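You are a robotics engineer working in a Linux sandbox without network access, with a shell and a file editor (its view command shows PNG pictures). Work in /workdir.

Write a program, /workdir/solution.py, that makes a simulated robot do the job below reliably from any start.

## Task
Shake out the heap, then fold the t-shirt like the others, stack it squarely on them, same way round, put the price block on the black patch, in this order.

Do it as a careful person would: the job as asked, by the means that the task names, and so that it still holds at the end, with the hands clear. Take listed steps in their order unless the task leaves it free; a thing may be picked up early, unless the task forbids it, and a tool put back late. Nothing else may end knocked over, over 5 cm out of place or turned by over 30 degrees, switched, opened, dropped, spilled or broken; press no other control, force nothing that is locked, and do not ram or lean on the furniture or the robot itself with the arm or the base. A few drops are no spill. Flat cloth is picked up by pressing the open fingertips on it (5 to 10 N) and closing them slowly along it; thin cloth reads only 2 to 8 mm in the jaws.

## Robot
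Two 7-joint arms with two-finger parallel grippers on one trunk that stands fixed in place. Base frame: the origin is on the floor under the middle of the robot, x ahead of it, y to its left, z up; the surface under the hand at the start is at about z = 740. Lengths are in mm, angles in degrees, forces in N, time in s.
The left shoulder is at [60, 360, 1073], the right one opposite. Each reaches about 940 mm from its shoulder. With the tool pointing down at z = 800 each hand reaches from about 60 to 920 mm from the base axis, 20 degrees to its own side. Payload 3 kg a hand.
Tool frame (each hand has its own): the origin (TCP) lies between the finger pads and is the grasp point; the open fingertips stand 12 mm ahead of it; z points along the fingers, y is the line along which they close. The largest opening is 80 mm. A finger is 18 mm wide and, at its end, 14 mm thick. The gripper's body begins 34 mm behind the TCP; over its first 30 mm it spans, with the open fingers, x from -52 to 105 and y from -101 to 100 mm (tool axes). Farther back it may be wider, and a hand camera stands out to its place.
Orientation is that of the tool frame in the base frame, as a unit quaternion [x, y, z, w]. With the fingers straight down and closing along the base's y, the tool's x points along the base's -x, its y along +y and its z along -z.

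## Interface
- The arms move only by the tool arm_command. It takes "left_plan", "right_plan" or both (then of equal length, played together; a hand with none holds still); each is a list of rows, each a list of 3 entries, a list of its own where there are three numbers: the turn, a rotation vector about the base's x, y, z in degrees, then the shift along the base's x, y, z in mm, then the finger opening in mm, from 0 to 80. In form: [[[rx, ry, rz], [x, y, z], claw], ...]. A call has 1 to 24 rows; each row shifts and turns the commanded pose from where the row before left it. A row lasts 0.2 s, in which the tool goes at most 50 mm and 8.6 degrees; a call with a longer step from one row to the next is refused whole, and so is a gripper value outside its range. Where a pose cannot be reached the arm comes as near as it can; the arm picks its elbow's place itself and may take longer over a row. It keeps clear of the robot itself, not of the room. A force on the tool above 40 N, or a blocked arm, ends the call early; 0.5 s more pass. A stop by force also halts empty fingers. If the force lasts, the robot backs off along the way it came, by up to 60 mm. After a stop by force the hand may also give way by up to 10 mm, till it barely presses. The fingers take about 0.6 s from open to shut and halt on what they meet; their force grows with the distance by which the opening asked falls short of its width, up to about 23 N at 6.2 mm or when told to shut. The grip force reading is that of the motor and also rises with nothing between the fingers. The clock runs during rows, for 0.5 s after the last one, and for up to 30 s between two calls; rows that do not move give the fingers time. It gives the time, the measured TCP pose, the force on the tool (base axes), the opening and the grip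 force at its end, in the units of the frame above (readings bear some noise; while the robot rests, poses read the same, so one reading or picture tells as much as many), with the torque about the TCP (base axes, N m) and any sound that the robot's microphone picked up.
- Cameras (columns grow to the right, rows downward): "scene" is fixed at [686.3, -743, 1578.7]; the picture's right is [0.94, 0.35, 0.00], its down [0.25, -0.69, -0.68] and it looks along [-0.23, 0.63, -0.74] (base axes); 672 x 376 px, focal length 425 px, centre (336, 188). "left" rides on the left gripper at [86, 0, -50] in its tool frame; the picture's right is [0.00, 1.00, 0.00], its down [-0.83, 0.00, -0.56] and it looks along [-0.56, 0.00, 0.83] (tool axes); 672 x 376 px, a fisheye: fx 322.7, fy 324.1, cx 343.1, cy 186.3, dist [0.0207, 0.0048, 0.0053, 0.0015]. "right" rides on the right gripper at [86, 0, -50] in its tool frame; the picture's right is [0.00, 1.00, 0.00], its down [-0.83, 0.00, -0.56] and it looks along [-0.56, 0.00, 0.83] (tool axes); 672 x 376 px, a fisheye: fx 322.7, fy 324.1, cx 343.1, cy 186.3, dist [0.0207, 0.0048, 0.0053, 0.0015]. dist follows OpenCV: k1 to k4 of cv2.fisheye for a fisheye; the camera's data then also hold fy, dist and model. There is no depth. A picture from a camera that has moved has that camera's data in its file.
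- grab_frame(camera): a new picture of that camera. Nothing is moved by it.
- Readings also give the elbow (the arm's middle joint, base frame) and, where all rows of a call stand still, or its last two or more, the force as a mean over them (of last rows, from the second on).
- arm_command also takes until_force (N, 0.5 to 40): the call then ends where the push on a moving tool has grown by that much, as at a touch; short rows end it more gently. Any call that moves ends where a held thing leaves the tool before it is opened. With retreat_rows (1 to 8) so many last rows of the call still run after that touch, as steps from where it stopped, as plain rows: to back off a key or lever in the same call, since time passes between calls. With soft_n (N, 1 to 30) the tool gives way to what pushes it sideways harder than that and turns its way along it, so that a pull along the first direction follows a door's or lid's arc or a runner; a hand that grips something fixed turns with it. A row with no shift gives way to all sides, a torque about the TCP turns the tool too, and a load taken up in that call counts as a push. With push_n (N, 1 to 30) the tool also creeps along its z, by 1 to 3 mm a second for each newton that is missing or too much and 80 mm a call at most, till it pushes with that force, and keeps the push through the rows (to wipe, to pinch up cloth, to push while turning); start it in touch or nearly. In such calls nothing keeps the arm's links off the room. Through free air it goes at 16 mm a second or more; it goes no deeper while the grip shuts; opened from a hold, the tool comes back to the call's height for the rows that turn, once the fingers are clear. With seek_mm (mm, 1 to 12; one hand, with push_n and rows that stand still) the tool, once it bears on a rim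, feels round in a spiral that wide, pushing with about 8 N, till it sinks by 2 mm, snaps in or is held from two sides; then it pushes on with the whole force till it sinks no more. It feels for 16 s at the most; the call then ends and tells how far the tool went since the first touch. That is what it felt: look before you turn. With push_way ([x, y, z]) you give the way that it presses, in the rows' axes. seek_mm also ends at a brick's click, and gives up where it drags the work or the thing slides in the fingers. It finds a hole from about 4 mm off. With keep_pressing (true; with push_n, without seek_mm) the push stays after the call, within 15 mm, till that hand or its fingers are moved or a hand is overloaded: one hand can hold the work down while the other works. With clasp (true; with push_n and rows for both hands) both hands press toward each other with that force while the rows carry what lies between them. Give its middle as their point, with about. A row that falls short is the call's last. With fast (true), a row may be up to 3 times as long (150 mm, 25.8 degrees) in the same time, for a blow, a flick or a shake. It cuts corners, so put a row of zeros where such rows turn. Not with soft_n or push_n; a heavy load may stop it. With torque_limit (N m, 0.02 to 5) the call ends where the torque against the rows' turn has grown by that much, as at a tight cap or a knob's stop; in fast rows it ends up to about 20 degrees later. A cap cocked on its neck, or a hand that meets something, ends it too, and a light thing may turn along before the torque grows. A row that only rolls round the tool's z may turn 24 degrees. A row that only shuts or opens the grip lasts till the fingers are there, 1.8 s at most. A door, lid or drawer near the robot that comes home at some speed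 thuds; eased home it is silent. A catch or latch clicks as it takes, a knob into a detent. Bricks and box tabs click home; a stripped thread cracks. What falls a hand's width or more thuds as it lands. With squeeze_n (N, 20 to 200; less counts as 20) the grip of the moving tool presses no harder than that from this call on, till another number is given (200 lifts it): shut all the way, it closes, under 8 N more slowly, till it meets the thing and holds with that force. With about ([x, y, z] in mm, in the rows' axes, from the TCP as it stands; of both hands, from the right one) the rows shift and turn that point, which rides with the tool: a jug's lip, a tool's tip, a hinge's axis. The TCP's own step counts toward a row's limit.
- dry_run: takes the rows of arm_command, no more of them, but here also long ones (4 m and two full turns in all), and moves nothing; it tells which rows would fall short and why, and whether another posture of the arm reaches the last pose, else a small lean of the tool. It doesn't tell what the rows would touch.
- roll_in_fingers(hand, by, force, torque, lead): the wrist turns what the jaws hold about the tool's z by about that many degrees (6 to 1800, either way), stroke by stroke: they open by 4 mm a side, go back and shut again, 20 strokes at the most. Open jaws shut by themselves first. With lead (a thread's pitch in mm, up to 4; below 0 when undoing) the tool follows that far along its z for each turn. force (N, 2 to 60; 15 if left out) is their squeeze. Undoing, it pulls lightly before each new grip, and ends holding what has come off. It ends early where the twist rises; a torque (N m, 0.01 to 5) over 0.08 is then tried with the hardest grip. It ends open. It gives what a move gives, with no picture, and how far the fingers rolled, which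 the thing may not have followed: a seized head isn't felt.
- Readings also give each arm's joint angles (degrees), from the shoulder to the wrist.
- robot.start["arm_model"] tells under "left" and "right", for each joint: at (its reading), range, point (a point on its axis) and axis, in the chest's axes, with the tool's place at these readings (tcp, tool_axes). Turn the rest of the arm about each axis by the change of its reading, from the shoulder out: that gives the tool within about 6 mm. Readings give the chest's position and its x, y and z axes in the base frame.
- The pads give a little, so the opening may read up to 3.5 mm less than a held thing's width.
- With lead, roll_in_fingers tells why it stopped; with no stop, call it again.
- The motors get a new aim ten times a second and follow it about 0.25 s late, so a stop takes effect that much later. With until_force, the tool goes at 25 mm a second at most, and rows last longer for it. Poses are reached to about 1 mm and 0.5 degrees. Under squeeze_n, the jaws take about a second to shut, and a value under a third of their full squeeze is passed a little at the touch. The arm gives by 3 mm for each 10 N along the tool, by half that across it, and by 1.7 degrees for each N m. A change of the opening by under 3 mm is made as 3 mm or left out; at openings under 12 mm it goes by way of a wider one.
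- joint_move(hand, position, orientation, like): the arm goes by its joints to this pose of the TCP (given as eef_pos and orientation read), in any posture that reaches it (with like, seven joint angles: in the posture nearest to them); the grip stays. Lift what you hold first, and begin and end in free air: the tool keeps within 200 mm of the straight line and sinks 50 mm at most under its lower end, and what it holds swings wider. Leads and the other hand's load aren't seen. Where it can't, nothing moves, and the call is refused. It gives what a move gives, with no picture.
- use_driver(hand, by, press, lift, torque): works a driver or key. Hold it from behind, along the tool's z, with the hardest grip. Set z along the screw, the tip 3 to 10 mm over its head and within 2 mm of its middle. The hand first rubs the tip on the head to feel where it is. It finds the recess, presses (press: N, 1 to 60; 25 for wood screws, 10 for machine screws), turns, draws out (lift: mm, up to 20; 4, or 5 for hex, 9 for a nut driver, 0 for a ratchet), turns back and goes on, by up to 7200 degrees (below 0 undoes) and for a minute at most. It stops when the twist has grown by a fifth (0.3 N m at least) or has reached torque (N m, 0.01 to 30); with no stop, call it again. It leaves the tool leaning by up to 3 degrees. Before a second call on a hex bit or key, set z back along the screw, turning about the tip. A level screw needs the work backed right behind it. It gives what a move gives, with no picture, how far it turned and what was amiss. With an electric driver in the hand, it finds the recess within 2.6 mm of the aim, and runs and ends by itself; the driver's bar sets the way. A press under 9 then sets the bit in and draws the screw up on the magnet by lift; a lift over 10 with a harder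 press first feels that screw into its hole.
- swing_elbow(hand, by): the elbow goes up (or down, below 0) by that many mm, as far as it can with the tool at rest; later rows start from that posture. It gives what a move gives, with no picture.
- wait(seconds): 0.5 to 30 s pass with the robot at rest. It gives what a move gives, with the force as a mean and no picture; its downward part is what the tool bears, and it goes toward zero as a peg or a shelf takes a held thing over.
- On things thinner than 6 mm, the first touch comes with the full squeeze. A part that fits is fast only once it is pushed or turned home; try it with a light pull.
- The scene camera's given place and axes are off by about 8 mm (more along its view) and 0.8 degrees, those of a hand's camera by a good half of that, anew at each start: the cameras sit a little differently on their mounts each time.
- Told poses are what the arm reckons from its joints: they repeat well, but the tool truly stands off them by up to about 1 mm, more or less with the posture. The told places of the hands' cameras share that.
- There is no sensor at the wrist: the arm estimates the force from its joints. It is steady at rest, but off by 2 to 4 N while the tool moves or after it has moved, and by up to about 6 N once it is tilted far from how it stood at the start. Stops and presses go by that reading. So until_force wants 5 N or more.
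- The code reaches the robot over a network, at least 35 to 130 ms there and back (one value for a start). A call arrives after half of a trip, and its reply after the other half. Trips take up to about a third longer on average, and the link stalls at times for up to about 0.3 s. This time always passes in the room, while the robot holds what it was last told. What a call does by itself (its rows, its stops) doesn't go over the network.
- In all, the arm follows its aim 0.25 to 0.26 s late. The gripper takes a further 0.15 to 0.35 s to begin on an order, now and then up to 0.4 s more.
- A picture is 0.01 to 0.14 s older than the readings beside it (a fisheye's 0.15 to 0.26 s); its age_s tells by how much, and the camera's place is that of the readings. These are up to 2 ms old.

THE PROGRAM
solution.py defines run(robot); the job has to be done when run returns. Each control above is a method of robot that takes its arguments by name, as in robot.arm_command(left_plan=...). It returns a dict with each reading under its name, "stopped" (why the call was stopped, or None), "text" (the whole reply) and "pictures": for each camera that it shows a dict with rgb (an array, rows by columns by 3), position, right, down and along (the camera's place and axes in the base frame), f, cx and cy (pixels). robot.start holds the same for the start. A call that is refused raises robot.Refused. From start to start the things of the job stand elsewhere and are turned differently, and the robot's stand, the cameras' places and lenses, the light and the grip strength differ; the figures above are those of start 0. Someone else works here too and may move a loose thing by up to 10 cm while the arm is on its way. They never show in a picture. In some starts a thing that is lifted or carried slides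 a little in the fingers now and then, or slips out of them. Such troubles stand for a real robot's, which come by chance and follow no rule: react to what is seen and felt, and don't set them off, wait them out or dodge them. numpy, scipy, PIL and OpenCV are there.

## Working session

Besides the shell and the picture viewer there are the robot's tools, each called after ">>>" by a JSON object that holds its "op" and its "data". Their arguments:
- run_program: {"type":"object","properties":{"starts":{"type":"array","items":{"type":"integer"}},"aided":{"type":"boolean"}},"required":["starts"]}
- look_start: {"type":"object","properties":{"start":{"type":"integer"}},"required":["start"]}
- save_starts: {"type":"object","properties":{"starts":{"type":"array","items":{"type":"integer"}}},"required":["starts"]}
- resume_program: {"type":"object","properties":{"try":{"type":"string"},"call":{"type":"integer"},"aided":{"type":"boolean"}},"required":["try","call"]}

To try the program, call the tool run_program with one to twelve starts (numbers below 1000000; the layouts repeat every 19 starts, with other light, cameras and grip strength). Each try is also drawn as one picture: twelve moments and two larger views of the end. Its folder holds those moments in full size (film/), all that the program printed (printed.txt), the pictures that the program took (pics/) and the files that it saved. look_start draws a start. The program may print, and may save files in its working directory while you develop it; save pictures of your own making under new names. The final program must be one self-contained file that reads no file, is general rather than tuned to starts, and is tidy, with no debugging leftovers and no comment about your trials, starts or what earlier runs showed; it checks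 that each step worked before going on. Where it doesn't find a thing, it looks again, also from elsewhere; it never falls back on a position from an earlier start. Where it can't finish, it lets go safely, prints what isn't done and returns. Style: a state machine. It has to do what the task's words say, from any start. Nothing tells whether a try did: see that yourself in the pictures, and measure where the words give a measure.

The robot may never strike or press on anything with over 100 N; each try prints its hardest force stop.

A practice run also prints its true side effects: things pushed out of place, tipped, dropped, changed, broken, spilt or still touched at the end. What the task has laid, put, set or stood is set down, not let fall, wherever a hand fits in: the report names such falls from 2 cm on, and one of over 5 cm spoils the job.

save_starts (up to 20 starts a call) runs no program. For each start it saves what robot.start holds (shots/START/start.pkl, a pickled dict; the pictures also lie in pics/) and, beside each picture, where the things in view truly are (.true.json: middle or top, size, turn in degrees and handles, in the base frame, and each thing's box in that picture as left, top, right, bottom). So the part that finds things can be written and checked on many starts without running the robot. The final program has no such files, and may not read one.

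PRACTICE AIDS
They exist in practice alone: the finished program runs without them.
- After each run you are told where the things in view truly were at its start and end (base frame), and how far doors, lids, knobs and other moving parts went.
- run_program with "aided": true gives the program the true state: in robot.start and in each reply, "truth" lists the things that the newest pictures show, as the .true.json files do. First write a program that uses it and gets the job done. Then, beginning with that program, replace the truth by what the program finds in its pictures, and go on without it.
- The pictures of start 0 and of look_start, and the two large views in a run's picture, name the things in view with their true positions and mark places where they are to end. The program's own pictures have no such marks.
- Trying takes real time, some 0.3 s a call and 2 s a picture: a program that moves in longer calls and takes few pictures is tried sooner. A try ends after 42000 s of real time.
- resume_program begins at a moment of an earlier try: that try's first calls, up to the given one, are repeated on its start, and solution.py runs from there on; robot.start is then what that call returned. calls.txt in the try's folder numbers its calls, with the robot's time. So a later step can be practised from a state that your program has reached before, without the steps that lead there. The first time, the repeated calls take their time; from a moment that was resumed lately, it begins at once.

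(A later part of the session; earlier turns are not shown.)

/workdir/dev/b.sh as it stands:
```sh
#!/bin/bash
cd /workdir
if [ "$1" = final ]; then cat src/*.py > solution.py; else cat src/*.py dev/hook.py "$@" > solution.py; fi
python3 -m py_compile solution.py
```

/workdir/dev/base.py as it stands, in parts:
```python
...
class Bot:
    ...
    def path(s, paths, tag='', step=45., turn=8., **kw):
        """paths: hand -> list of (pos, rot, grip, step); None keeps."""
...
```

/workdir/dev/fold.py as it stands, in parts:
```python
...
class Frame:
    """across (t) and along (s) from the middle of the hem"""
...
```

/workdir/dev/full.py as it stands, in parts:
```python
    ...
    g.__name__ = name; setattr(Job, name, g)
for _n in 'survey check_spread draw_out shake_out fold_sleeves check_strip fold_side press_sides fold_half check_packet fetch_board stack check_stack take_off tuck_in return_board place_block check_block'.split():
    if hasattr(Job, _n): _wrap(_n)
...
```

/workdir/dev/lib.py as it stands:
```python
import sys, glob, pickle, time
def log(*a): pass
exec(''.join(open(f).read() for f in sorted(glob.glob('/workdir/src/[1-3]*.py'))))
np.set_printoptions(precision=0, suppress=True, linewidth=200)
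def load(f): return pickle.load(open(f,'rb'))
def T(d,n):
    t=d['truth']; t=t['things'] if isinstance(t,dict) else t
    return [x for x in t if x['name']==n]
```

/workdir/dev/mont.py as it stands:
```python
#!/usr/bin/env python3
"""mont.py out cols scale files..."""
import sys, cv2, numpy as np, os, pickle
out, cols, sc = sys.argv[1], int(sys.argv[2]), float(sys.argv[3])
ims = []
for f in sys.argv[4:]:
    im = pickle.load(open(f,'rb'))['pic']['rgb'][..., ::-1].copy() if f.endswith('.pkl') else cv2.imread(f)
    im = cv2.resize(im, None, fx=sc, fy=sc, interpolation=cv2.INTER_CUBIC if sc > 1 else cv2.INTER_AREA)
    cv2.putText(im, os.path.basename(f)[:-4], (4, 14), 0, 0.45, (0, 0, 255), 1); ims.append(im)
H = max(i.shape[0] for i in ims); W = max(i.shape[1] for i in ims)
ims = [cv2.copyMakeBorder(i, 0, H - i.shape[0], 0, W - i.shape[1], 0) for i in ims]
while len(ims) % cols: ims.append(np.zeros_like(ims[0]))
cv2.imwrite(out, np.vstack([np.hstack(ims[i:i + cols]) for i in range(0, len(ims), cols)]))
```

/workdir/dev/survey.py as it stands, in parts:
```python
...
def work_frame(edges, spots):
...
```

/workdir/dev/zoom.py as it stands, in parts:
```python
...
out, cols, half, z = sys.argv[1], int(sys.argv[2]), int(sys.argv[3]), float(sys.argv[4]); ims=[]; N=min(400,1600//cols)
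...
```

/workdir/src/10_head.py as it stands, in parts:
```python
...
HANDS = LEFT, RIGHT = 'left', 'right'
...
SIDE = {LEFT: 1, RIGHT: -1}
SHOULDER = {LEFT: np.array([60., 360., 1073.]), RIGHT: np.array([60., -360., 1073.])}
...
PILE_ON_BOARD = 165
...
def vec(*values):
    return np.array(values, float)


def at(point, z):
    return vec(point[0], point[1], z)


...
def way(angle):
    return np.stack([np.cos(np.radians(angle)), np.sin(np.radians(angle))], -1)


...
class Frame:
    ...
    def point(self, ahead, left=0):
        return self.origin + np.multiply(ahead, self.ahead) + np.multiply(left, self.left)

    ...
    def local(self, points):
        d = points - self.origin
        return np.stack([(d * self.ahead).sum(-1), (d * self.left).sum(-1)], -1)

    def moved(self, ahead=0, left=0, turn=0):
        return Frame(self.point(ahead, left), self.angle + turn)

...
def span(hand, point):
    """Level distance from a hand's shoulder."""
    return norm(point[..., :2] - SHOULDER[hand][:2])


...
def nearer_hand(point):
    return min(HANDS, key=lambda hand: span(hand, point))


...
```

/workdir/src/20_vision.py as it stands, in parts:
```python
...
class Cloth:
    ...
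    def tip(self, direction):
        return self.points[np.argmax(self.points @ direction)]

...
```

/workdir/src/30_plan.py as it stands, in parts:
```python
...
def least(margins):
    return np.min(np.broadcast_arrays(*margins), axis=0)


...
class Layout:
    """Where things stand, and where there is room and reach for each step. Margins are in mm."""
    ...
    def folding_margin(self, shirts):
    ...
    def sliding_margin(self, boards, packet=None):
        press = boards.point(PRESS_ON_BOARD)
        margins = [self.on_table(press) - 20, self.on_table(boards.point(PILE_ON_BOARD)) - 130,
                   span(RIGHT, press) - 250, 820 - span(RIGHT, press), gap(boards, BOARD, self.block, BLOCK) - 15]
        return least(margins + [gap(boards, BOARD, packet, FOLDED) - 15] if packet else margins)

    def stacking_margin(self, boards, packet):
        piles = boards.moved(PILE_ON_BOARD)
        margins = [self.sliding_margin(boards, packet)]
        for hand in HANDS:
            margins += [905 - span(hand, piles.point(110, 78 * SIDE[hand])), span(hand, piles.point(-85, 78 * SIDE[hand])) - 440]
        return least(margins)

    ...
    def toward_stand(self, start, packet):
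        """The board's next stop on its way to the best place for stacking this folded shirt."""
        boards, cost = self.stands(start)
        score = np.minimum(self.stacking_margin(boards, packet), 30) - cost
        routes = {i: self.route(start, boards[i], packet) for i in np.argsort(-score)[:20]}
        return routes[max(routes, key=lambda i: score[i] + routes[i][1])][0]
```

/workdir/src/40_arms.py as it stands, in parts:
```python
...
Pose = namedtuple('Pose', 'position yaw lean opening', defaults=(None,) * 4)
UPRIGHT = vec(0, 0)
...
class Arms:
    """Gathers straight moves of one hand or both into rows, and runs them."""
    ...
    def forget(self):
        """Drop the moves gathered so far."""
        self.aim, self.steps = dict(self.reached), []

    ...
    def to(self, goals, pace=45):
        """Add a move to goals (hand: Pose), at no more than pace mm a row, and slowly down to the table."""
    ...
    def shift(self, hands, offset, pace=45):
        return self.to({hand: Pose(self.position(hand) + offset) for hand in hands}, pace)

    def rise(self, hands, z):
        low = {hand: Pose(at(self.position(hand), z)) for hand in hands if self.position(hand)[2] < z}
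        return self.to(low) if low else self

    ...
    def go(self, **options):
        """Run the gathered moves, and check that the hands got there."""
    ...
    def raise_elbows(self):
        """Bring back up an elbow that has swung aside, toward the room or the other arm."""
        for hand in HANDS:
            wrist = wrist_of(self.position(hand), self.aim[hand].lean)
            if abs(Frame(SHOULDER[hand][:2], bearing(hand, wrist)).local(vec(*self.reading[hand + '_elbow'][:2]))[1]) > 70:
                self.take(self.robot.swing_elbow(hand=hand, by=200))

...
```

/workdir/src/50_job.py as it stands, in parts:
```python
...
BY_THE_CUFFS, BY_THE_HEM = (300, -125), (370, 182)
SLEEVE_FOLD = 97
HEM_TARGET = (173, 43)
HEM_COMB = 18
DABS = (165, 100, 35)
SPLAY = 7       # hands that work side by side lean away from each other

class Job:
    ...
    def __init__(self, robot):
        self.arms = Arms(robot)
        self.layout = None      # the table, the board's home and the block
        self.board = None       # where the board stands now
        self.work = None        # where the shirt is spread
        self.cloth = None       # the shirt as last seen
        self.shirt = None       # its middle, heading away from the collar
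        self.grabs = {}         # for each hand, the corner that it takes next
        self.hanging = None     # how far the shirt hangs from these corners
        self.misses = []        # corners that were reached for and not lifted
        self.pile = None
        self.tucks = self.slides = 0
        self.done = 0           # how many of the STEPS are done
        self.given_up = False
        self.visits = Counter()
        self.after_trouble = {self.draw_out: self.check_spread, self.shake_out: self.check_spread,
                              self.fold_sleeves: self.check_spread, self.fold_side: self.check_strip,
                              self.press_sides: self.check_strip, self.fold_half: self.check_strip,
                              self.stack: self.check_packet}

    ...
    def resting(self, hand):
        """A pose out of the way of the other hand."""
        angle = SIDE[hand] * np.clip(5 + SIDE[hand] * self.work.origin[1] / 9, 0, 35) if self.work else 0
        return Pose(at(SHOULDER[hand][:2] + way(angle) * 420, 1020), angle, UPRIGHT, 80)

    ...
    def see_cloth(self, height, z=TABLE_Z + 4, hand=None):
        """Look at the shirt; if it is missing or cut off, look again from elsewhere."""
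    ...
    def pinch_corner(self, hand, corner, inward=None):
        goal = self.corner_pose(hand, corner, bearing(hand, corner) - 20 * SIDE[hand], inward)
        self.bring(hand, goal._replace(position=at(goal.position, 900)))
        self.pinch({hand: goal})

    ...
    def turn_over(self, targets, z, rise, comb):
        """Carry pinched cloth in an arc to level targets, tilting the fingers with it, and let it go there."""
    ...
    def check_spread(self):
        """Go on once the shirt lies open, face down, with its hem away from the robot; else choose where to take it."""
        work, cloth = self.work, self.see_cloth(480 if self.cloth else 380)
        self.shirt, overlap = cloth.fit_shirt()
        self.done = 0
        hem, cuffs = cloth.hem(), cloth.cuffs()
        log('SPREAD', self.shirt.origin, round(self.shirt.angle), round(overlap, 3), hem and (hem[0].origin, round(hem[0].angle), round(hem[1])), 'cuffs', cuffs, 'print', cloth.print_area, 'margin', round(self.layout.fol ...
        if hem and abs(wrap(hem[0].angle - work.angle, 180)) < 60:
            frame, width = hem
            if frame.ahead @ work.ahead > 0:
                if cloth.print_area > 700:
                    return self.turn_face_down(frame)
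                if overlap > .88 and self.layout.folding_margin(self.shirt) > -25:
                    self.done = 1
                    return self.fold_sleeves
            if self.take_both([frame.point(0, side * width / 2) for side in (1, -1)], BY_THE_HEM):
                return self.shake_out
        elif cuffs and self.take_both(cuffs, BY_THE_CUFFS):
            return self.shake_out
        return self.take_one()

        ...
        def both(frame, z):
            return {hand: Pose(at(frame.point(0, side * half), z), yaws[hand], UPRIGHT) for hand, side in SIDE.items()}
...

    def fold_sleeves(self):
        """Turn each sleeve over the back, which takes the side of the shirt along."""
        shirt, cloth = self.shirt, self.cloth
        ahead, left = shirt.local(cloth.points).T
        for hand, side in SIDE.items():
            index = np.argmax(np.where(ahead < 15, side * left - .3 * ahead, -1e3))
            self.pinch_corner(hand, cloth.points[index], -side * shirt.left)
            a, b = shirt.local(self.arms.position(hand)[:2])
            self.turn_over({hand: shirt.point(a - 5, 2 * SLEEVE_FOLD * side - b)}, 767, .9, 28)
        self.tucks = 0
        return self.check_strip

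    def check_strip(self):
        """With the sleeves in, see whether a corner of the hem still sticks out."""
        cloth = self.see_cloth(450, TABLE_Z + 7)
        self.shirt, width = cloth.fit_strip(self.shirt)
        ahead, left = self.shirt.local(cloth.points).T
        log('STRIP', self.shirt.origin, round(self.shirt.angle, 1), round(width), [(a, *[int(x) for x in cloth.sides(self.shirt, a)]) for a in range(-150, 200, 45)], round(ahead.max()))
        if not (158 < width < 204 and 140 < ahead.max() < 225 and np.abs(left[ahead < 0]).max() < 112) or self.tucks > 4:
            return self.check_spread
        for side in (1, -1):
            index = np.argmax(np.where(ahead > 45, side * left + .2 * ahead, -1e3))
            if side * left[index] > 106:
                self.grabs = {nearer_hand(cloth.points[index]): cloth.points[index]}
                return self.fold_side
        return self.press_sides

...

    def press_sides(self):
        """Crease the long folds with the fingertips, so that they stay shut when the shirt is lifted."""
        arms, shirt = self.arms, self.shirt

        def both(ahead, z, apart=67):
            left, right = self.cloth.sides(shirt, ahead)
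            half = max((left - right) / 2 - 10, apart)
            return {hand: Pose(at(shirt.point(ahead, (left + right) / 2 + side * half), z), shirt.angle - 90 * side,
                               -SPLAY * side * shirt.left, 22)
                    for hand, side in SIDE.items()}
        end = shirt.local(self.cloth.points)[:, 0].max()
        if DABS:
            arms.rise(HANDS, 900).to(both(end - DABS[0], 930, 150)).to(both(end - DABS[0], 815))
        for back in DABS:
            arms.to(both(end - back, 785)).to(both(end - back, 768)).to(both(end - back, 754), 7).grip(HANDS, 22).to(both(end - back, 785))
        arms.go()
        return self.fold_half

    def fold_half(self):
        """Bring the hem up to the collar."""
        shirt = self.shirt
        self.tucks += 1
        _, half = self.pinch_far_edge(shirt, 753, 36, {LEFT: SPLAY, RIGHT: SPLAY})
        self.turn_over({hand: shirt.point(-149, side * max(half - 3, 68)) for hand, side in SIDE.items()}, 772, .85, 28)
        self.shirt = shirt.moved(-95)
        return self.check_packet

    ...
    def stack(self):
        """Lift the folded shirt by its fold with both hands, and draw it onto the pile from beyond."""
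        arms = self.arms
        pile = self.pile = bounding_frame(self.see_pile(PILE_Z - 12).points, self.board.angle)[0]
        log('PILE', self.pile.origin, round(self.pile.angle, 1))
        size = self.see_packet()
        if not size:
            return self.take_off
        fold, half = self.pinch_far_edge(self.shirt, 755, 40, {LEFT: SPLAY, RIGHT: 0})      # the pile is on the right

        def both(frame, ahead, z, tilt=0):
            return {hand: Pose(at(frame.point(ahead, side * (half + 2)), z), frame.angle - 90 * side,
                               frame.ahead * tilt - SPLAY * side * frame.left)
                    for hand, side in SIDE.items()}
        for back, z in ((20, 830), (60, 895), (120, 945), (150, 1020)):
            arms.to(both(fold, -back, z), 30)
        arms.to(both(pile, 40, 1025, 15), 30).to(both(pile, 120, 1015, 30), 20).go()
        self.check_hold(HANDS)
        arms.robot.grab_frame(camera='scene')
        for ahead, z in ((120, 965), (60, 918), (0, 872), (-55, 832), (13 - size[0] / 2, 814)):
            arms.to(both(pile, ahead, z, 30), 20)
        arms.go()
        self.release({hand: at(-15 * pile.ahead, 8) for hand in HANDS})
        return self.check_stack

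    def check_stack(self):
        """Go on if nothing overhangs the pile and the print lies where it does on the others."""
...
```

View /tmp/a.png

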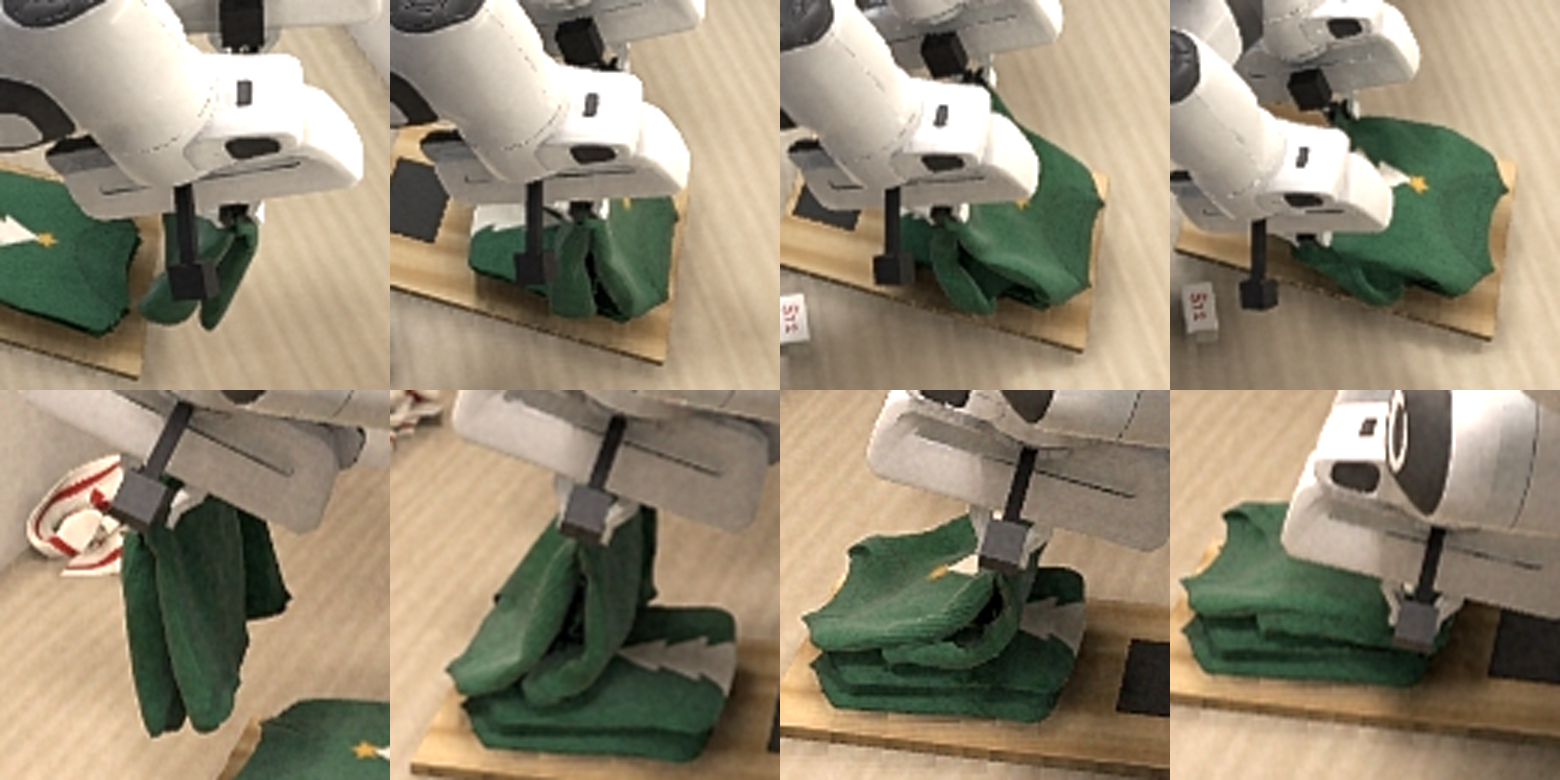

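View /tmp/b.png

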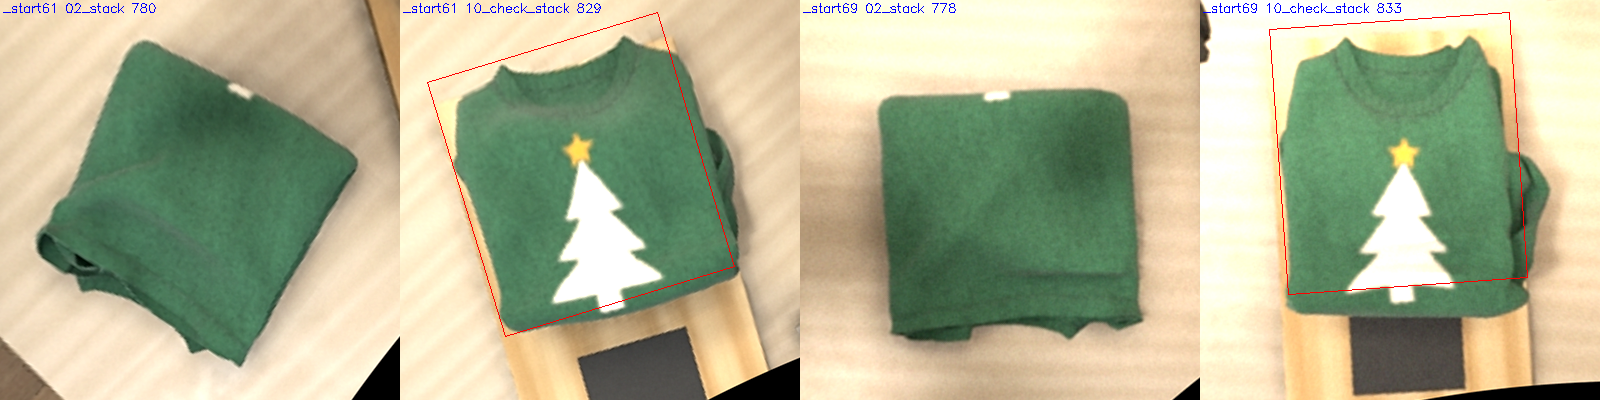

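```bash
cd /workdir && cat > dev/tr.py <<'E'
#!/usr/bin/env python3
"""tr.py RUN : hem corners (ahead from the neck, left, z) through the folding"""
exec(open('/workdir/dev/lib.py').read())
import re
for d in sorted(glob.glob(f'/workdir/runs/{sys.argv[1]}*')):
    L=open(d+'/log.txt').read().split('\n'); out=[]; last=None; n=0
    for l in L:
        m=re.match(r'#\d+ pic (\S+) \S+ \S+ \S+ (\[\[.*\]\])',l)
        if m: last=(m[1],np.array(eval(m[2]),float))
        m=re.match(r'(STRIP|PACKET) \[ *(-?\d+)\. +(-?\d+)\.\] (\S+) (\d+) ?(\d+)?',l)
        if m and last and not last[0].endswith('stack'):
            F=Frame((float(m[2]),float(m[3])),float(m[4])); p=F.local(last[1][:,:2]).astype(int)
            out.append(f"{m[1][0]}{m[5]}{'x'+m[6] if m[6] else ''} L{p[0,0]},{p[0,1]},{last[1][0,2]-740:.0f} R{p[1,0]},{p[1,1]},{last[1][1,2]-740:.0f}")
            if m[1]=='PACKET': break
    print(d[-2:],' | '.join(out[-4:]))
E
python3 dev/tr.py 039; python3 dev/tr.py 037
F=""; for s in 58 61 69 75 59 63 64 66; do F="$F $(ls runs/039_start$s/v_*check_strip.pkl | tail -1)"; done; for s in 58 61 69 75 59 63 64 66; do F="$F $(ls runs/039_start$s/v_*[0-9]_stack.pkl | tail -3 | head -1)"; done; python3 dev/zoom.py /tmp/a.png 8 215 0 $F
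```

```text
57 S176 L152,140,11 R155,-129,2 | S175 L185,29,16 R155,-134,2 | S175 L184,39,16 R181,-26,22 | P192x186 L-88,40,6 R-90,-45,7
58 S175 L156,155,9 R181,-81,15 | S178 L182,24,15 R185,-81,15 | P192x201 L-92,16,4 R-92,-82,6
59 S186 L166,144,8 R192,-87,16 | S190 L185,31,12 R191,-93,16 | S189 L186,34,12 R176,-11,6 | P198x198 L-80,18,5 R-60,-39,6
61 S173 L142,136,8 R192,-66,15 | S174 L169,49,17 R192,-71,15 | P188x188 L-89,45,15 R-88,-70,12
63 S184 L157,149,10 R172,-126,11 | S187 L171,34,11 R172,-126,11 | S184 L176,34,10 R173,-23,15 | P198x195 L-67,29,7 R-71,-46,6
64 S175 L144,144,10 R171,-115,3 | S174 L180,37,11 R175,-96,3 | P187x205 L-75,46,32 R-58,-77,28
66 S178 L156,144,13 R161,-125,10 | S181 L179,32,11 R164,-126,10 | S181 L182,24,12 R175,-42,20 | P196x188 L-78,18,4 R-69,-43,6
68 S182 L159,138,10 R156,-130,8 | S182 L172,21,16 R157,-126,7 | S181 L173,22,15 R173,-31,10 | P192x188 L-80,23,4 R-84,-36,7
69 S165 L153,141,3 R174,-93,16 | S166 L183,38,12 R173,-90,16 | P181x185 L-85,51,9 R-86,-71,14
73 S178 L180,74,10 R171,-103,13 | S178 L182,74,10 R172,-16,16 | P194x186 L-85,61,7 R-81,-37,5
74 S181 L187,105,16 R199,-77,13 | S183 L158,1,15 R202,-70,11 | P192x207 L-70,5,3 R-103,-70,7
75 S180 L152,141,8 R183,-75,10 | S180 L176,30,11 R185,-74,11 | P185x191 L-78,30,5 R-88,-67,8
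38 S165 L177,52,19 R159,-122,9 | S166 L172,55,20 R174,-31,12 | S166 L175,55,20 R177,-33,11 | P187x169 L-81,36,6 R-79,-36,7
41 S165 L144,137,2 R147,-127,10 | S165 L177,49,12 R155,-119,9 | S167 L173,54,12 R183,-35,20 | P200x191 L-75,42,8 R-79,-46,8
46 S178 L152,143,13 R164,-122,2 | S181 L184,44,10 R164,-120,2 | S182 L186,46,10 R179,-33,17 | P191x186 L-89,35,6 R-83,-60,12
```

View /tmp/a.png

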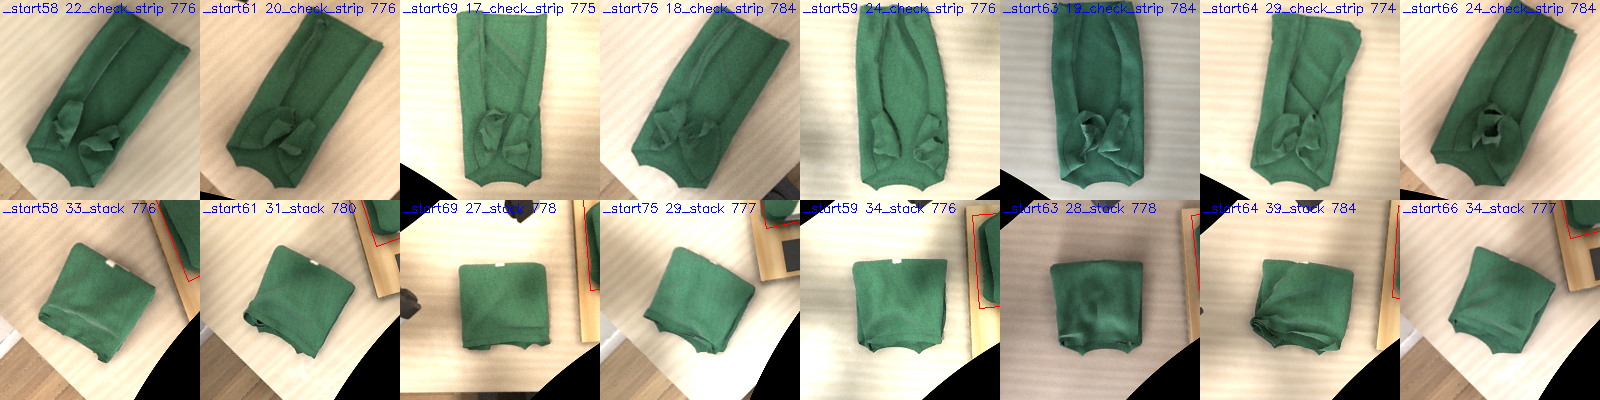

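```bash
cd /workdir
grep -H "^STACK" runs/039*/log.txt | sed 's/runs.039_//; s/.log.txt//' ; python3 - <<'E'
exec(open('/workdir/dev/lib.py').read())
import re
for d in sorted(glob.glob('/workdir/runs/039*')):
    L=open(d+'/log.txt').read().split('\n'); last=None
    for l in L:
        m=re.match(r'#\d+ pic (\S+) \S+ \S+ \S+ (\[\[.*\]\])',l)
        if m: last=(m[1],np.array(eval(m[2]),float))
        m=re.match(r'SPREAD \[ *(-?\d+)\. +(-?\d+)\.\] (\S+) (\S+)',l)
        if m: F=Frame((float(m[1]),float(m[2])),float(m[3])); sp=(F.local(last[1][:,:2]).astype(int).tolist(),m[4])
        if l.startswith('== fold_sleeves'): print(d[-2:],*sp); break
d=load(sorted(glob.glob('/workdir/runs/039_start58/v_*check_stack.pkl'))[0]); print(d['truth'])
E
```

```text
start57:STACK [ -92. -107.] [101. 100.] print 2464 [-41.   7.]
start58:STACK [ -97. -109.] [99. 98.] print 2732 [-43.   3.]
start59:STACK [-115.  -97.] [ 92. 101.] print 3620 [-71.   9.]
start61:STACK [-103. -108.] [97. 94.] print 4084 [-56.   4.]
start63:STACK [-121. -106.] [87. 95.] print 3072 [-72. -10.]
start64:STACK [-108. -104.] [ 96. 106.] print 4048 [-67.   5.]
start66:STACK [-113.  -98.] [86. 94.] print 4288 [-60.  15.]
start69:STACK [-109. -103.] [90. 99.] print 3336 [-65.   5.]
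start75:STACK [-103. -104.] [87. 92.] print 4092 [-53.   7.]
57 [[192, 139], [187, -135], [-66, -171], [-92, 197], [-180, -9]] 0.948
58 [[196, 142], [184, -131], [-59, -144], [-89, 164], [-179, -2]] 0.934
59 [[192, 142], [191, -131], [-80, -143], [-89, 170], [-179, -1]] 0.935
61 [[182, 130], [193, -130], [-64, -153], [-68, 162], [-178, 0]] 0.931
63 [[183, 149], [187, -132], [-107, -156], [-73, 178], [-183, 1]] 0.942
64 [[164, 126], [189, -125], [-57, -159], [-78, 195], [-175, -6]] 0.915
66 [[186, 141], [179, -127], [-71, -150], [-86, 166], [-190, 9]] 0.951
68 [[187, 140], [186, -138], [-72, -186], [-106, 209], [-182, -4]] 0.962
69 [[187, 128], [188, -132], [-77, -144], [-73, 165], [-178, 4]] 0.927
73 [[182, 142], [181, -133], [-89, -156], [-80, 157], [-190, -9]] 0.955
74 [[185, 141], [190, -121], [-60, -137], [-93, 172], [-179, 0]] 0.944
75 [[177, 136], [184, -128], [-94, -171], [-63, 180], [-183, 4]] 0.95
[{'name': 'green t-shirt', 'centre': [686.0, 1.0, 804.0], 'corners': [[638.0, -116.0, 803.0], [810.0, -62.0, 782.0], [721.0, 132.0, 795.0], [574.0, 51.0, 817.0]], 'top_z': 823.0, 'own_corners': [[751.0, 85.0, 800.0], [804.0, -64.0, 774.0], [698.0, -36.0, 797.0], [681.0, 58.0, 810.0]], 'lies_open': 0.32, 'neck': [777.0, 41.0, 797.0]}, {'name': 'price block', 'centre': [630.0, -193.0, 755.0], 'size': [50.0, 30.0, 30.0], 'yaw': -63.0, 'tilt': 0, 'foot_top_z': [740.0, 770.0]}, {'name': 'black patch', 'top': [533.0, -43.0, 754.0], 'size': [100.0, 70.0], 'yaw': -70.0}, {'name': 'folded green t-shirt', 'centre': [689.0, 10.0, 782.0], 'size': [180.0, 199.0, 20.0], 'yaw': -69.0, 'tilt': 0, 'foot_top_z': [772.0, 793.0]}, {'name': 'folded green t-shirt', 'centre': [690.0, 14.0, 762.0], 'size': [180.0, 199.0, 20.0], 'yaw': -71.0, 'tilt': 0, 'foot_top_z': [749.0, 774.0]}, {'name':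 'pine display board', 'centre': [645.0, -2.0, 747.0], 'size': [220.0, 330.0, 14.0], 'yaw': -70.0, 'tilt': 0, 'foot_top_z': [740.0, 754.0]}]
```

```bash
cd /workdir && python3 - <<'E'
import re,glob
for d in sorted(glob.glob('/workdir/runs/039*')):
    prev={}; n=0; sw=0; worst=0
    for l in open(d+'/log.txt'):
        if 'raise_elbows' in l: sw+=1
        for m in re.finditer(r'\|(\w) (\[.*?\]).*?q(\[.*?\]) Ey(-?\d+)',l):
            q=eval(m[3]); h=m[1]
            if h=='r': worst=min(worst,int(m[4]))
            if abs(q[0])>100 and (h not in prev or abs(prev[h][1][0])<=100) and n<2:
                n+=1; print(d[-2:],h,prev.get(h),'->',l.split(' ')[0],l.split('] ')[1].split(' ')[0],m[2],q)
            prev[h]=(m[2],q)
    print(d[-2:],'swings',sw,'min right elbow y',worst)
E
python3 - <<'E'
import pickle,glob
s=pickle.load(open(sorted(glob.glob('/workdir/shots/*/start.pkl'))[0],'rb'))
for j in s['arm_model']['left']['joints'] if 'joints' in s['arm_model']['left'] else []: print(j['range'],end=' ')
E
```

```text
57 l ('[414,103,841]', [-28, 17, 56, 150, -26, 19, -41]) -> #120 check_packet/see_packet/see_cloth/look [476,420,1021] [-136, 29, 129, 145, -27, 57, 21]
57 l ('[570,158,1163]', [-50, -7, 68, 108, 7, 75, -40]) -> #355 shake_out/shake_and_lay [600,158,869] [-108, -36, 127, 119, 40, 45, -62]
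57 swings 37 min right elbow y -488
58 l ('[483,358,840]', [-58, 14, 53, 149, -11, 27, -118]) -> #135 check_packet/see_packet/see_cloth/look [429,558,1021] [-147, 36, 121, 145, -35, 61, 28]
58 l ('[568,59,892]', [-27, 36, 58, 120, -42, 40, -11]) -> #217 check_stack/see_pile/look [430,558,1021] [-146, 36, 121, 144, -35, 61, 27]
58 swings 21 min right elbow y -440
59 swings 3 min right elbow y -554
61 l ('[473,332,841]', [-62, 14, 60, 151, -14, 26, -110]) -> #132 check_packet/see_packet/see_cloth/look [433,553,1020] [-147, 34, 122, 144, -33, 60, 25]
61 swings 12 min right elbow y -451
63 swings 3 min right elbow y -417
64 swings 0 min right elbow y -417
66 l ('[465,339,841]', [-64, 12, 62, 153, -11, 25, -109]) -> #148 check_packet/see_packet/see_cloth/look [428,559,1020] [-148, 35, 122, 145, -34, 60, 27]
66 l ('[657,74,892]', [-23, 47, 55, 103, -42, 50, -28]) -> #222 check_stack/see_pile/look [430,559,1020] [-147, 35, 122, 144, -34, 60, 26]
66 swings 21 min right elbow y -444
68 swings 7 min right elbow y -583
69 swings 1 min right elbow y -456
73 swings 0 min right elbow y -572
74 l ('[450,320,840]', [-66, 11, 66, 156, -9, 23, -107]) -> #135 check_packet/see_packet/see_cloth/look [437,545,1021] [-146, 34, 123, 144, -32, 60, 25]
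74 l ('[533,46,1184]', [-88, -2, 121, 101, 1, 79, -42]) -> #150 draw_out [710,426,784] [-144, -57, 133, 98, 53, 50, -111]
74 swings 28 min right elbow y -470
75 l ('[443,418,770]', [-64, 29, 34, 156, -43, -4, -109]) -> #113 fold_half/turn_over/release [419,432,840] [-102, 18, 81, 158, -30, 28, -112]
75 l ('[633,180,893]', [-41, 41, 60, 116, -41, 45, -37]) -> #197 check_stack/see_pile/look [404,601,1019] [-150, 39, 118, 144, -38, 63, 29]
75 swings 20 min right elbow y -441
```

```bash
cd /workdir && ls shots | tr '\n' ' '; ls shots/1/pics; python3 dev/mont.py /tmp/a.png 3 0.8 $(for s in 1 4 5 0 12 16; do ls shots/$s/pics/*scene.png; done)
```

```text
0 1 10 11 12 13 14 15 16 17 18 2 3 4 5 6 7 8 9 000_left.json
000_left.png
000_left.true.json
000_right.json
000_right.png
000_right.true.json
000_scene.json
000_scene.png
000_scene.true.json
```

View /tmp/a.png

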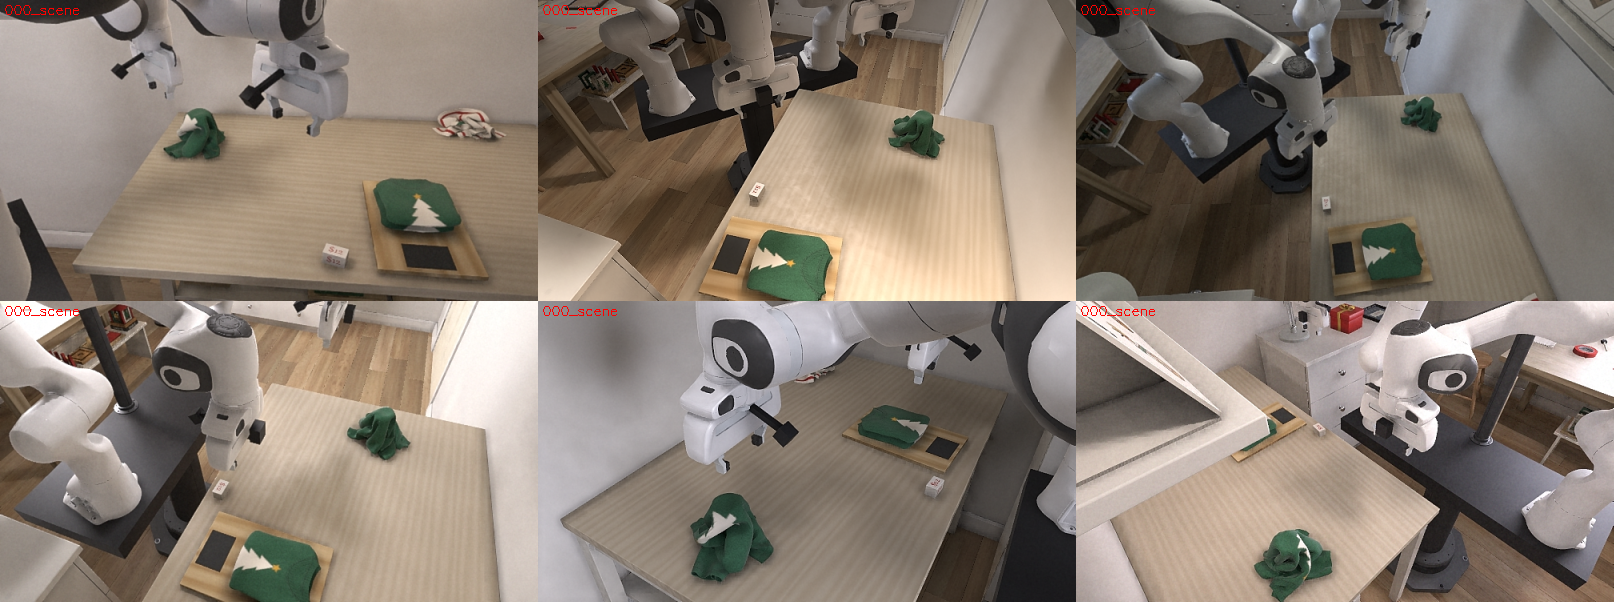

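```bash
cd /workdir && cp -r src dev/src_039 && python3 - <<'E'
import re
p='/workdir/src/50_job.py'; s=open(p).read()
def rep(a,b,n=1):
    global s
    assert s.count(a)>=1,a
    s=s.replace(a,b) if n==0 else s.replace(a,b,n)
rep("SLEEVE_FOLD = 97\nHEM_TARGET = (173, 43)\nHEM_COMB = 18\nDABS = (165, 100, 35)\n","SLEEVE_FOLD = 95\nHEM_TARGET = (173, 43)\nFIRST_TARGET = (173, 43)\nHEM_COMB = 18\nLAY_END = 18\n")
rep("""self.fold_sleeves: self.check_spread, self.fold_side: self.check_strip,
                              self.press_sides: self.check_strip, self.fold_half: self.check_strip,
""","""self.fold_corners: self.check_spread, self.fold_sleeves: self.check_spread,
                              self.fold_side: self.check_strip, self.fold_half: self.check_strip,
""")
rep("way(angle) * 420, 1020)","way(angle) * 520, 960)")
rep("                    return self.fold_sleeves\n","                    return self.fold_corners\n")
rep('''    def fold_sleeves(self):
        """Turn each sleeve over the back, which takes the side of the shirt along."""
        shirt, cloth = self.shirt, self.cloth
''','''    def fold_corners(self):
        """Turn both corners of the hem over the back."""
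        shirt = self.shirt
        for side in (1, -1):
            corner = self.cloth.tip(shirt.ahead + side * shirt.left)
            hand = nearer_hand(corner)
            self.pinch_corner(hand, corner, -side * shirt.left)
            self.turn_over({hand: shirt.point(FIRST_TARGET[0], side * FIRST_TARGET[1])}, 764, .75, HEM_COMB)
        return self.fold_sleeves

    def fold_sleeves(self):
        """Turn each sleeve over the back, which takes the side of the shirt along."""
        shirt, cloth = self.shirt, self.see_cloth(480)
        log('STRIP', shirt.origin, round(shirt.angle, 1), 0)
''')
i=s.index("    def press_sides(self):"); j=s.index("    def fold_half(self):"); s=s[:i]+s[j:]
rep("return self.press_sides","return self.fold_half")
rep("if side * left[index] > 106:","if side * left[index] > 104:")
rep("""        def both(frame, ahead, z, tilt=0):
            return""","""        def both(frame, ahead, z, tilt=0):
            tilt = np.clip((span(RIGHT, frame.point(ahead, -half)) - 370) / 10, 0, tilt)    # keeps the right wrist bent
            return""")
rep("(13 - size[0] / 2, 814)","(LAY_END - size[0] / 2, 814)")
open(p,'w').write(s)
E
sed -i 's/shake_out fold_sleeves/shake_out fold_corners fold_sleeves/' dev/full.py; cat dev/v1.py
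python3 - <<'E'
exec(open('/workdir/dev/lib.py').read())
Ls=load('/workdir/dev/layouts.pkl'); print(type(Ls), (list(Ls.items())[0] if isinstance(Ls,dict) else Ls[0]))
E
```

```text
def variant(robot):
    global DABS
    if int(robot.start['left_eef_pos'][0] * 10) % 2: DABS = ()
    log('VARIANT', 'dabs' if DABS else 'none')
<class 'dict'> ('19', ([(array([1., 0.]), np.float64(1088.3218138312009)), (array([-1., -0.]), np.float64(-288.321813831201)), (array([-0.,  1.]), np.float64(304.7220281802969)), (array([ 0., -1.]), np.float64(999.2779718197031))], array([ 413., -412.]), 0.0, array([ 343., -235.]), -92.0, [748.0, 158.0, 775.0]))
```

```bash
cd /workdir && cat > /tmp/t.py <<'E'
exec(open('/workdir/dev/lib.py').read())
Ls=load('/workdir/dev/layouts.pkl')
import itertools
for near in (440,500,540):
    def sm(self, boards, packet):
        piles = boards.moved(PILE_ON_BOARD)
        margins = [self.sliding_margin(boards, packet)]
        for hand in HANDS:
            margins += [905 - span(hand, piles.point(110, 78 * SIDE[hand])), span(hand, piles.point(-85, 78 * SIDE[hand])) - near]
        return least(margins)
    Layout.stacking_margin=sm; print('near',near)
    for k,(edges,o,a,bo,ba,heap) in Ls.items():
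        if int(k)%19 not in (0,2,6,7,11,12,13,14,16,1): continue
        L=Layout(edges,Frame(o,a),Frame(bo,ba)); w=L.work_frame(); pk=w.moved(-95,-15); b=L.home; path=[]
        for i in range(5):
            m=L.stacking_margin(b,pk)
            if m>-3-3*i: break
            b=L.toward_stand(b,pk); path.append((b.origin.astype(int).tolist(),round(b.angle)))
        p=b.moved(165)
        print(' ',int(k)%19,'work',w.origin,w.angle,round(L.folding_margin(w)),'home',o,round(a),path,'margin',round(m),'Rspan',round(span(RIGHT,p.point(-85,-78))))
E
python3 /tmp/t.py
```

```text
near 440
  0 work [550.  30.] 0.0 35 home [ 413. -412.] 0 [([453, -412], 0), ([450, -280], 0)] margin 30 Rspan 470
  1 work [580. 210.] -30.0 31 home [ 780. -320.] 44 [([808, -292], 44), ([731, -123], 28), ([661, 49], 14), ([560, -30], 19)] margin 23 Rspan 664
  2 work [570. -40.] 0.0 38 home [ 337. -526.] -8 [([406, -535], -8), ([450, -310], 4)] margin 31 Rspan 476
  6 work [560.   0.] 0.0 56 home [ 342. -414.] -6 [([441, -424], -6), ([450, -280], 0)] margin 30 Rspan 470
  7 work [570.  30.] 0.0 41 home [ 405. -427.] -6 [([444, -431], -6), ([480, -250], 0)] margin 30 Rspan 501
  11 work [520.   0.] 0.0 36 home [ 383. -473.] 6 [([452, -465], 6), ([430, -380], 12)] margin 31 Rspan 471
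  12 work [570.  40.] 0.0 38 home [ 404. -445.] -4 [([443, -447], -4), ([480, -260], 2)] margin 31 Rspan 503
  13 work [560.   0.] 0.0 42 home [ 392. -460.] -1 [([461, -461], -1), ([480, -280], 5)] margin 32 Rspan 507
  14 work [540. -10.] 0.0 45 home [ 359. -447.] -4 [([428, -451], -4), ([440, -330], 8)] margin 31 Rspan 471
  16 work [ 580. -160.] 20.0 29 home [ 345. -668.] 0 [([445, -668], 0), ([440, -480], 18), ([400, -480], 18)] margin 12 Rspan 472
near 500
  0 work [550.  30.] 0.0 35 home [ 413. -412.] 0 [([483, -412], 0), ([500, -240], 6)] margin 30 Rspan 530
  1 work [580. 210.] -30.0 31 home [ 780. -320.] 44 [([808, -292], 44), ([731, -123], 28), ([661, 49], 14), ([560, -30], 19)] margin 23 Rspan 664
  2 work [570. -40.] 0.0 38 home [ 337. -526.] -8 [([475, -545], -8), ([490, -310], 10)] margin 22 Rspan 522
  6 work [560.   0.] 0.0 56 home [ 342. -414.] -6 [([481, -428], -6), ([500, -270], 6)] margin 27 Rspan 528
  7 work [570.  30.] 0.0 41 home [ 405. -427.] -6 [([474, -434], -6), ([500, -240], 6)] margin 30 Rspan 530
  11 work [520.   0.] 0.0 36 home [ 383. -473.] 6 [([522, -458], 6), ([500, -340], 18)] margin 38 Rspan 541
  12 work [570.  40.] 0.0 38 home [ 404. -445.] -4 [([473, -449], -4), ([500, -270], 8)] margin 31 Rspan 531
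  13 work [560.   0.] 0.0 42 home [ 392. -460.] -1 [([491, -461], -1), ([500, -300], 11)] margin 30 Rspan 533
  14 work [540. -10.] 0.0 45 home [ 359. -447.] -4 [([498, -456], -4), ([500, -280], 8)] margin 29 Rspan 530
  16 work [ 560. -240.] 30.0 32 home [ 345. -668.] 0 [([485, -668], 0), ([625, -668], 0), ([725, -668], 0), ([712, -304], -32), ([752, -304], -32)] margin -283 Rspan 721
near 540
  0 work [550.  30.] 0.0 35 home [ 413. -412.] 0 [([553, -412], 0), ([540, -250], 12)] margin 31 Rspan 577
  1 work [580. 210.] -30.0 31 home [ 780. -320.] 44 [([808, -292], 44), ([731, -123], 28), ([661, 49], 14), ([560, -30], 19)] margin 23 Rspan 664
  2 work [570. -40.] 0.0 38 home [ 337. -526.] -8 [([475, -545], -8), ([530, -310], 16)] margin 21 Rspan 568
  6 work [550.  40.] 0.0 35 home [ 342. -414.] -6 [([481, -428], -6), ([530, -230], 12)] margin 29 Rspan 569
  7 work [570.  30.] 0.0 41 home [ 405. -427.] -6 [([544, -441], -6), ([540, -250], 12)] margin 31 Rspan 577
  11 work [520.   0.] 0.0 36 home [ 383. -473.] 6 [([522, -458], 6), ([530, -310], 18)] margin 30 Rspan 570
  12 work [570.  40.] 0.0 38 home [ 404. -445.] -4 [([543, -454], -4), ([540, -260], 14)] margin 34 Rspan 578
  13 work [560.   0.] 0.0 42 home [ 392. -460.] -1 [([531, -462], -1), ([530, -280], 17)] margin 30 Rspan 570
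  14 work [540.  30.] 0.0 33 home [ 359. -447.] -4 [([498, -456], -4), ([530, -240], 14)] margin 30 Rspan 570
  16 work [ 560. -240.] 30.0 32 home [ 345. -668.] 0 [([485, -668], 0), ([625, -668], 0), ([725, -668], 0), ([712, -304], -32), ([752, -304], -32)] margin -283 Rspan 721
```

```bash
cd /workdir && cat > dev/x6.py <<'E'
def main(robot):
    arms = Arms(robot)
    cases = [((450,-280),0,(480,20),0),((440,-330),8,(450,-20),0),((430,-380),12,(470,-30),0),((385,-471),18.4,(509,-162),10)]
    for LS, RS, half in ((13,7,72),(13,0,72),(7,7,78)):
      for o, a, pk, pa in cases:
        log('CASE', LS, RS, half, o, a)
        pile, fold = Frame(o, a).moved(165), Frame(pk, pa).moved(82); S = {LEFT: LS, RIGHT: RS}
        def both(frame, ahead, z, tilt=0):
            tilt = np.clip((span(RIGHT, frame.point(ahead, -half)) - 370) / 10, 0, tilt)
            return {hand: Pose(at(frame.point(ahead, side * (half + 2)), z), frame.angle - 90 * side, frame.ahead * tilt - S[hand] * side * frame.left, 6) for hand, side in SIDE.items()}
        try:
            arms.rise(HANDS, 880).to({h: Pose(at(SHOULDER[h][:2] + (520, 0), 960), 0, UPRIGHT, 6) for h in HANDS}).go(); arms.raise_elbows()
            arms.to({h: p._replace(position=p.position + at(70 * SIDE[h] * fold.left, 0)) for h, p in both(fold, 0, 930).items()}).to(both(fold, 0, 850)).go()
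            for back, z in ((60, 895), (120, 945), (150, 1020)): arms.to(both(fold, -back, z), 45)
            arms.to(both(pile, 40, 1025, 15), 45).to(both(pile, 120, 1015, 30), 45).go()
            for ahead, z in ((120, 965), (60, 918), (0, 872), (-55, 832), (-78, 816)): arms.to(both(pile, ahead, z, 30), 30)
            arms.go()
            arms.to(both(pile, -93, 822), 14).shift(HANDS, vec(0, 0, 70)).go()
        except Trouble as t: log('TROUBLE', t); arms.forget()
E
dev/b.sh dev/x6.py
```

```text
(no output)
```

>>> {"op": "run_program", "data": {"starts": [0], "aided": true}}

```text
start 0: the program ran to its end; ended at 177 s after 99 calls; force stops 0; side effects: none; picture: runs/042_start0/film.png
truly, at the start (base frame, mm): green t-shirt middle [748.0, 158.0, 775.0], its own corners (two of the hem, then the upper outer ends) [[649.0, 172.0, 742.0], [728.0, 127.0, 741.0], [791.0, 66.0, 741.0], [750.0, 262.0, 741.0]], the middle of its top edge [853.0, 161.0, 748.0], 23% lying open; price block middle [343.0, -235.0, 755.0], turned -92.0 degrees; black patch top [413.0, -412.0, 754.0], turned -90.0 degrees; folded green t-shirt middle [578.0, -417.0, 782.0], turned -89.0 degrees; pine display board middle [533.0, -413.0, 747.0], turned -90.0 degrees; folded green t-shirt middle [584.0, -411.0, 762.0], turned -92.0 degrees
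truly, at the end (base frame, mm): green t-shirt middle [748.0, 158.0, 775.0], its own corners (two of the hem, then the upper outer ends) [[649.0, 172.0, 742.0], [728.0, 127.0, 741.0], [791.0, 66.0, 741.0], [750.0, 262.0, 741.0]], the middle of its top edge [853.0, 161.0, 748.0], 23% lying open; price block middle [343.0, -235.0, 755.0], turned -92.0 degrees; black patch top [413.0, -412.0, 754.0], turned -90.0 degrees; folded green t-shirt middle [578.0, -417.0, 782.0], turned -89.0 degrees; pine display board middle [533.0, -413.0, 747.0], turned -90.0 degrees; folded green t-shirt middle [584.0, -411.0, 762.0], turned -92.0 degrees
```

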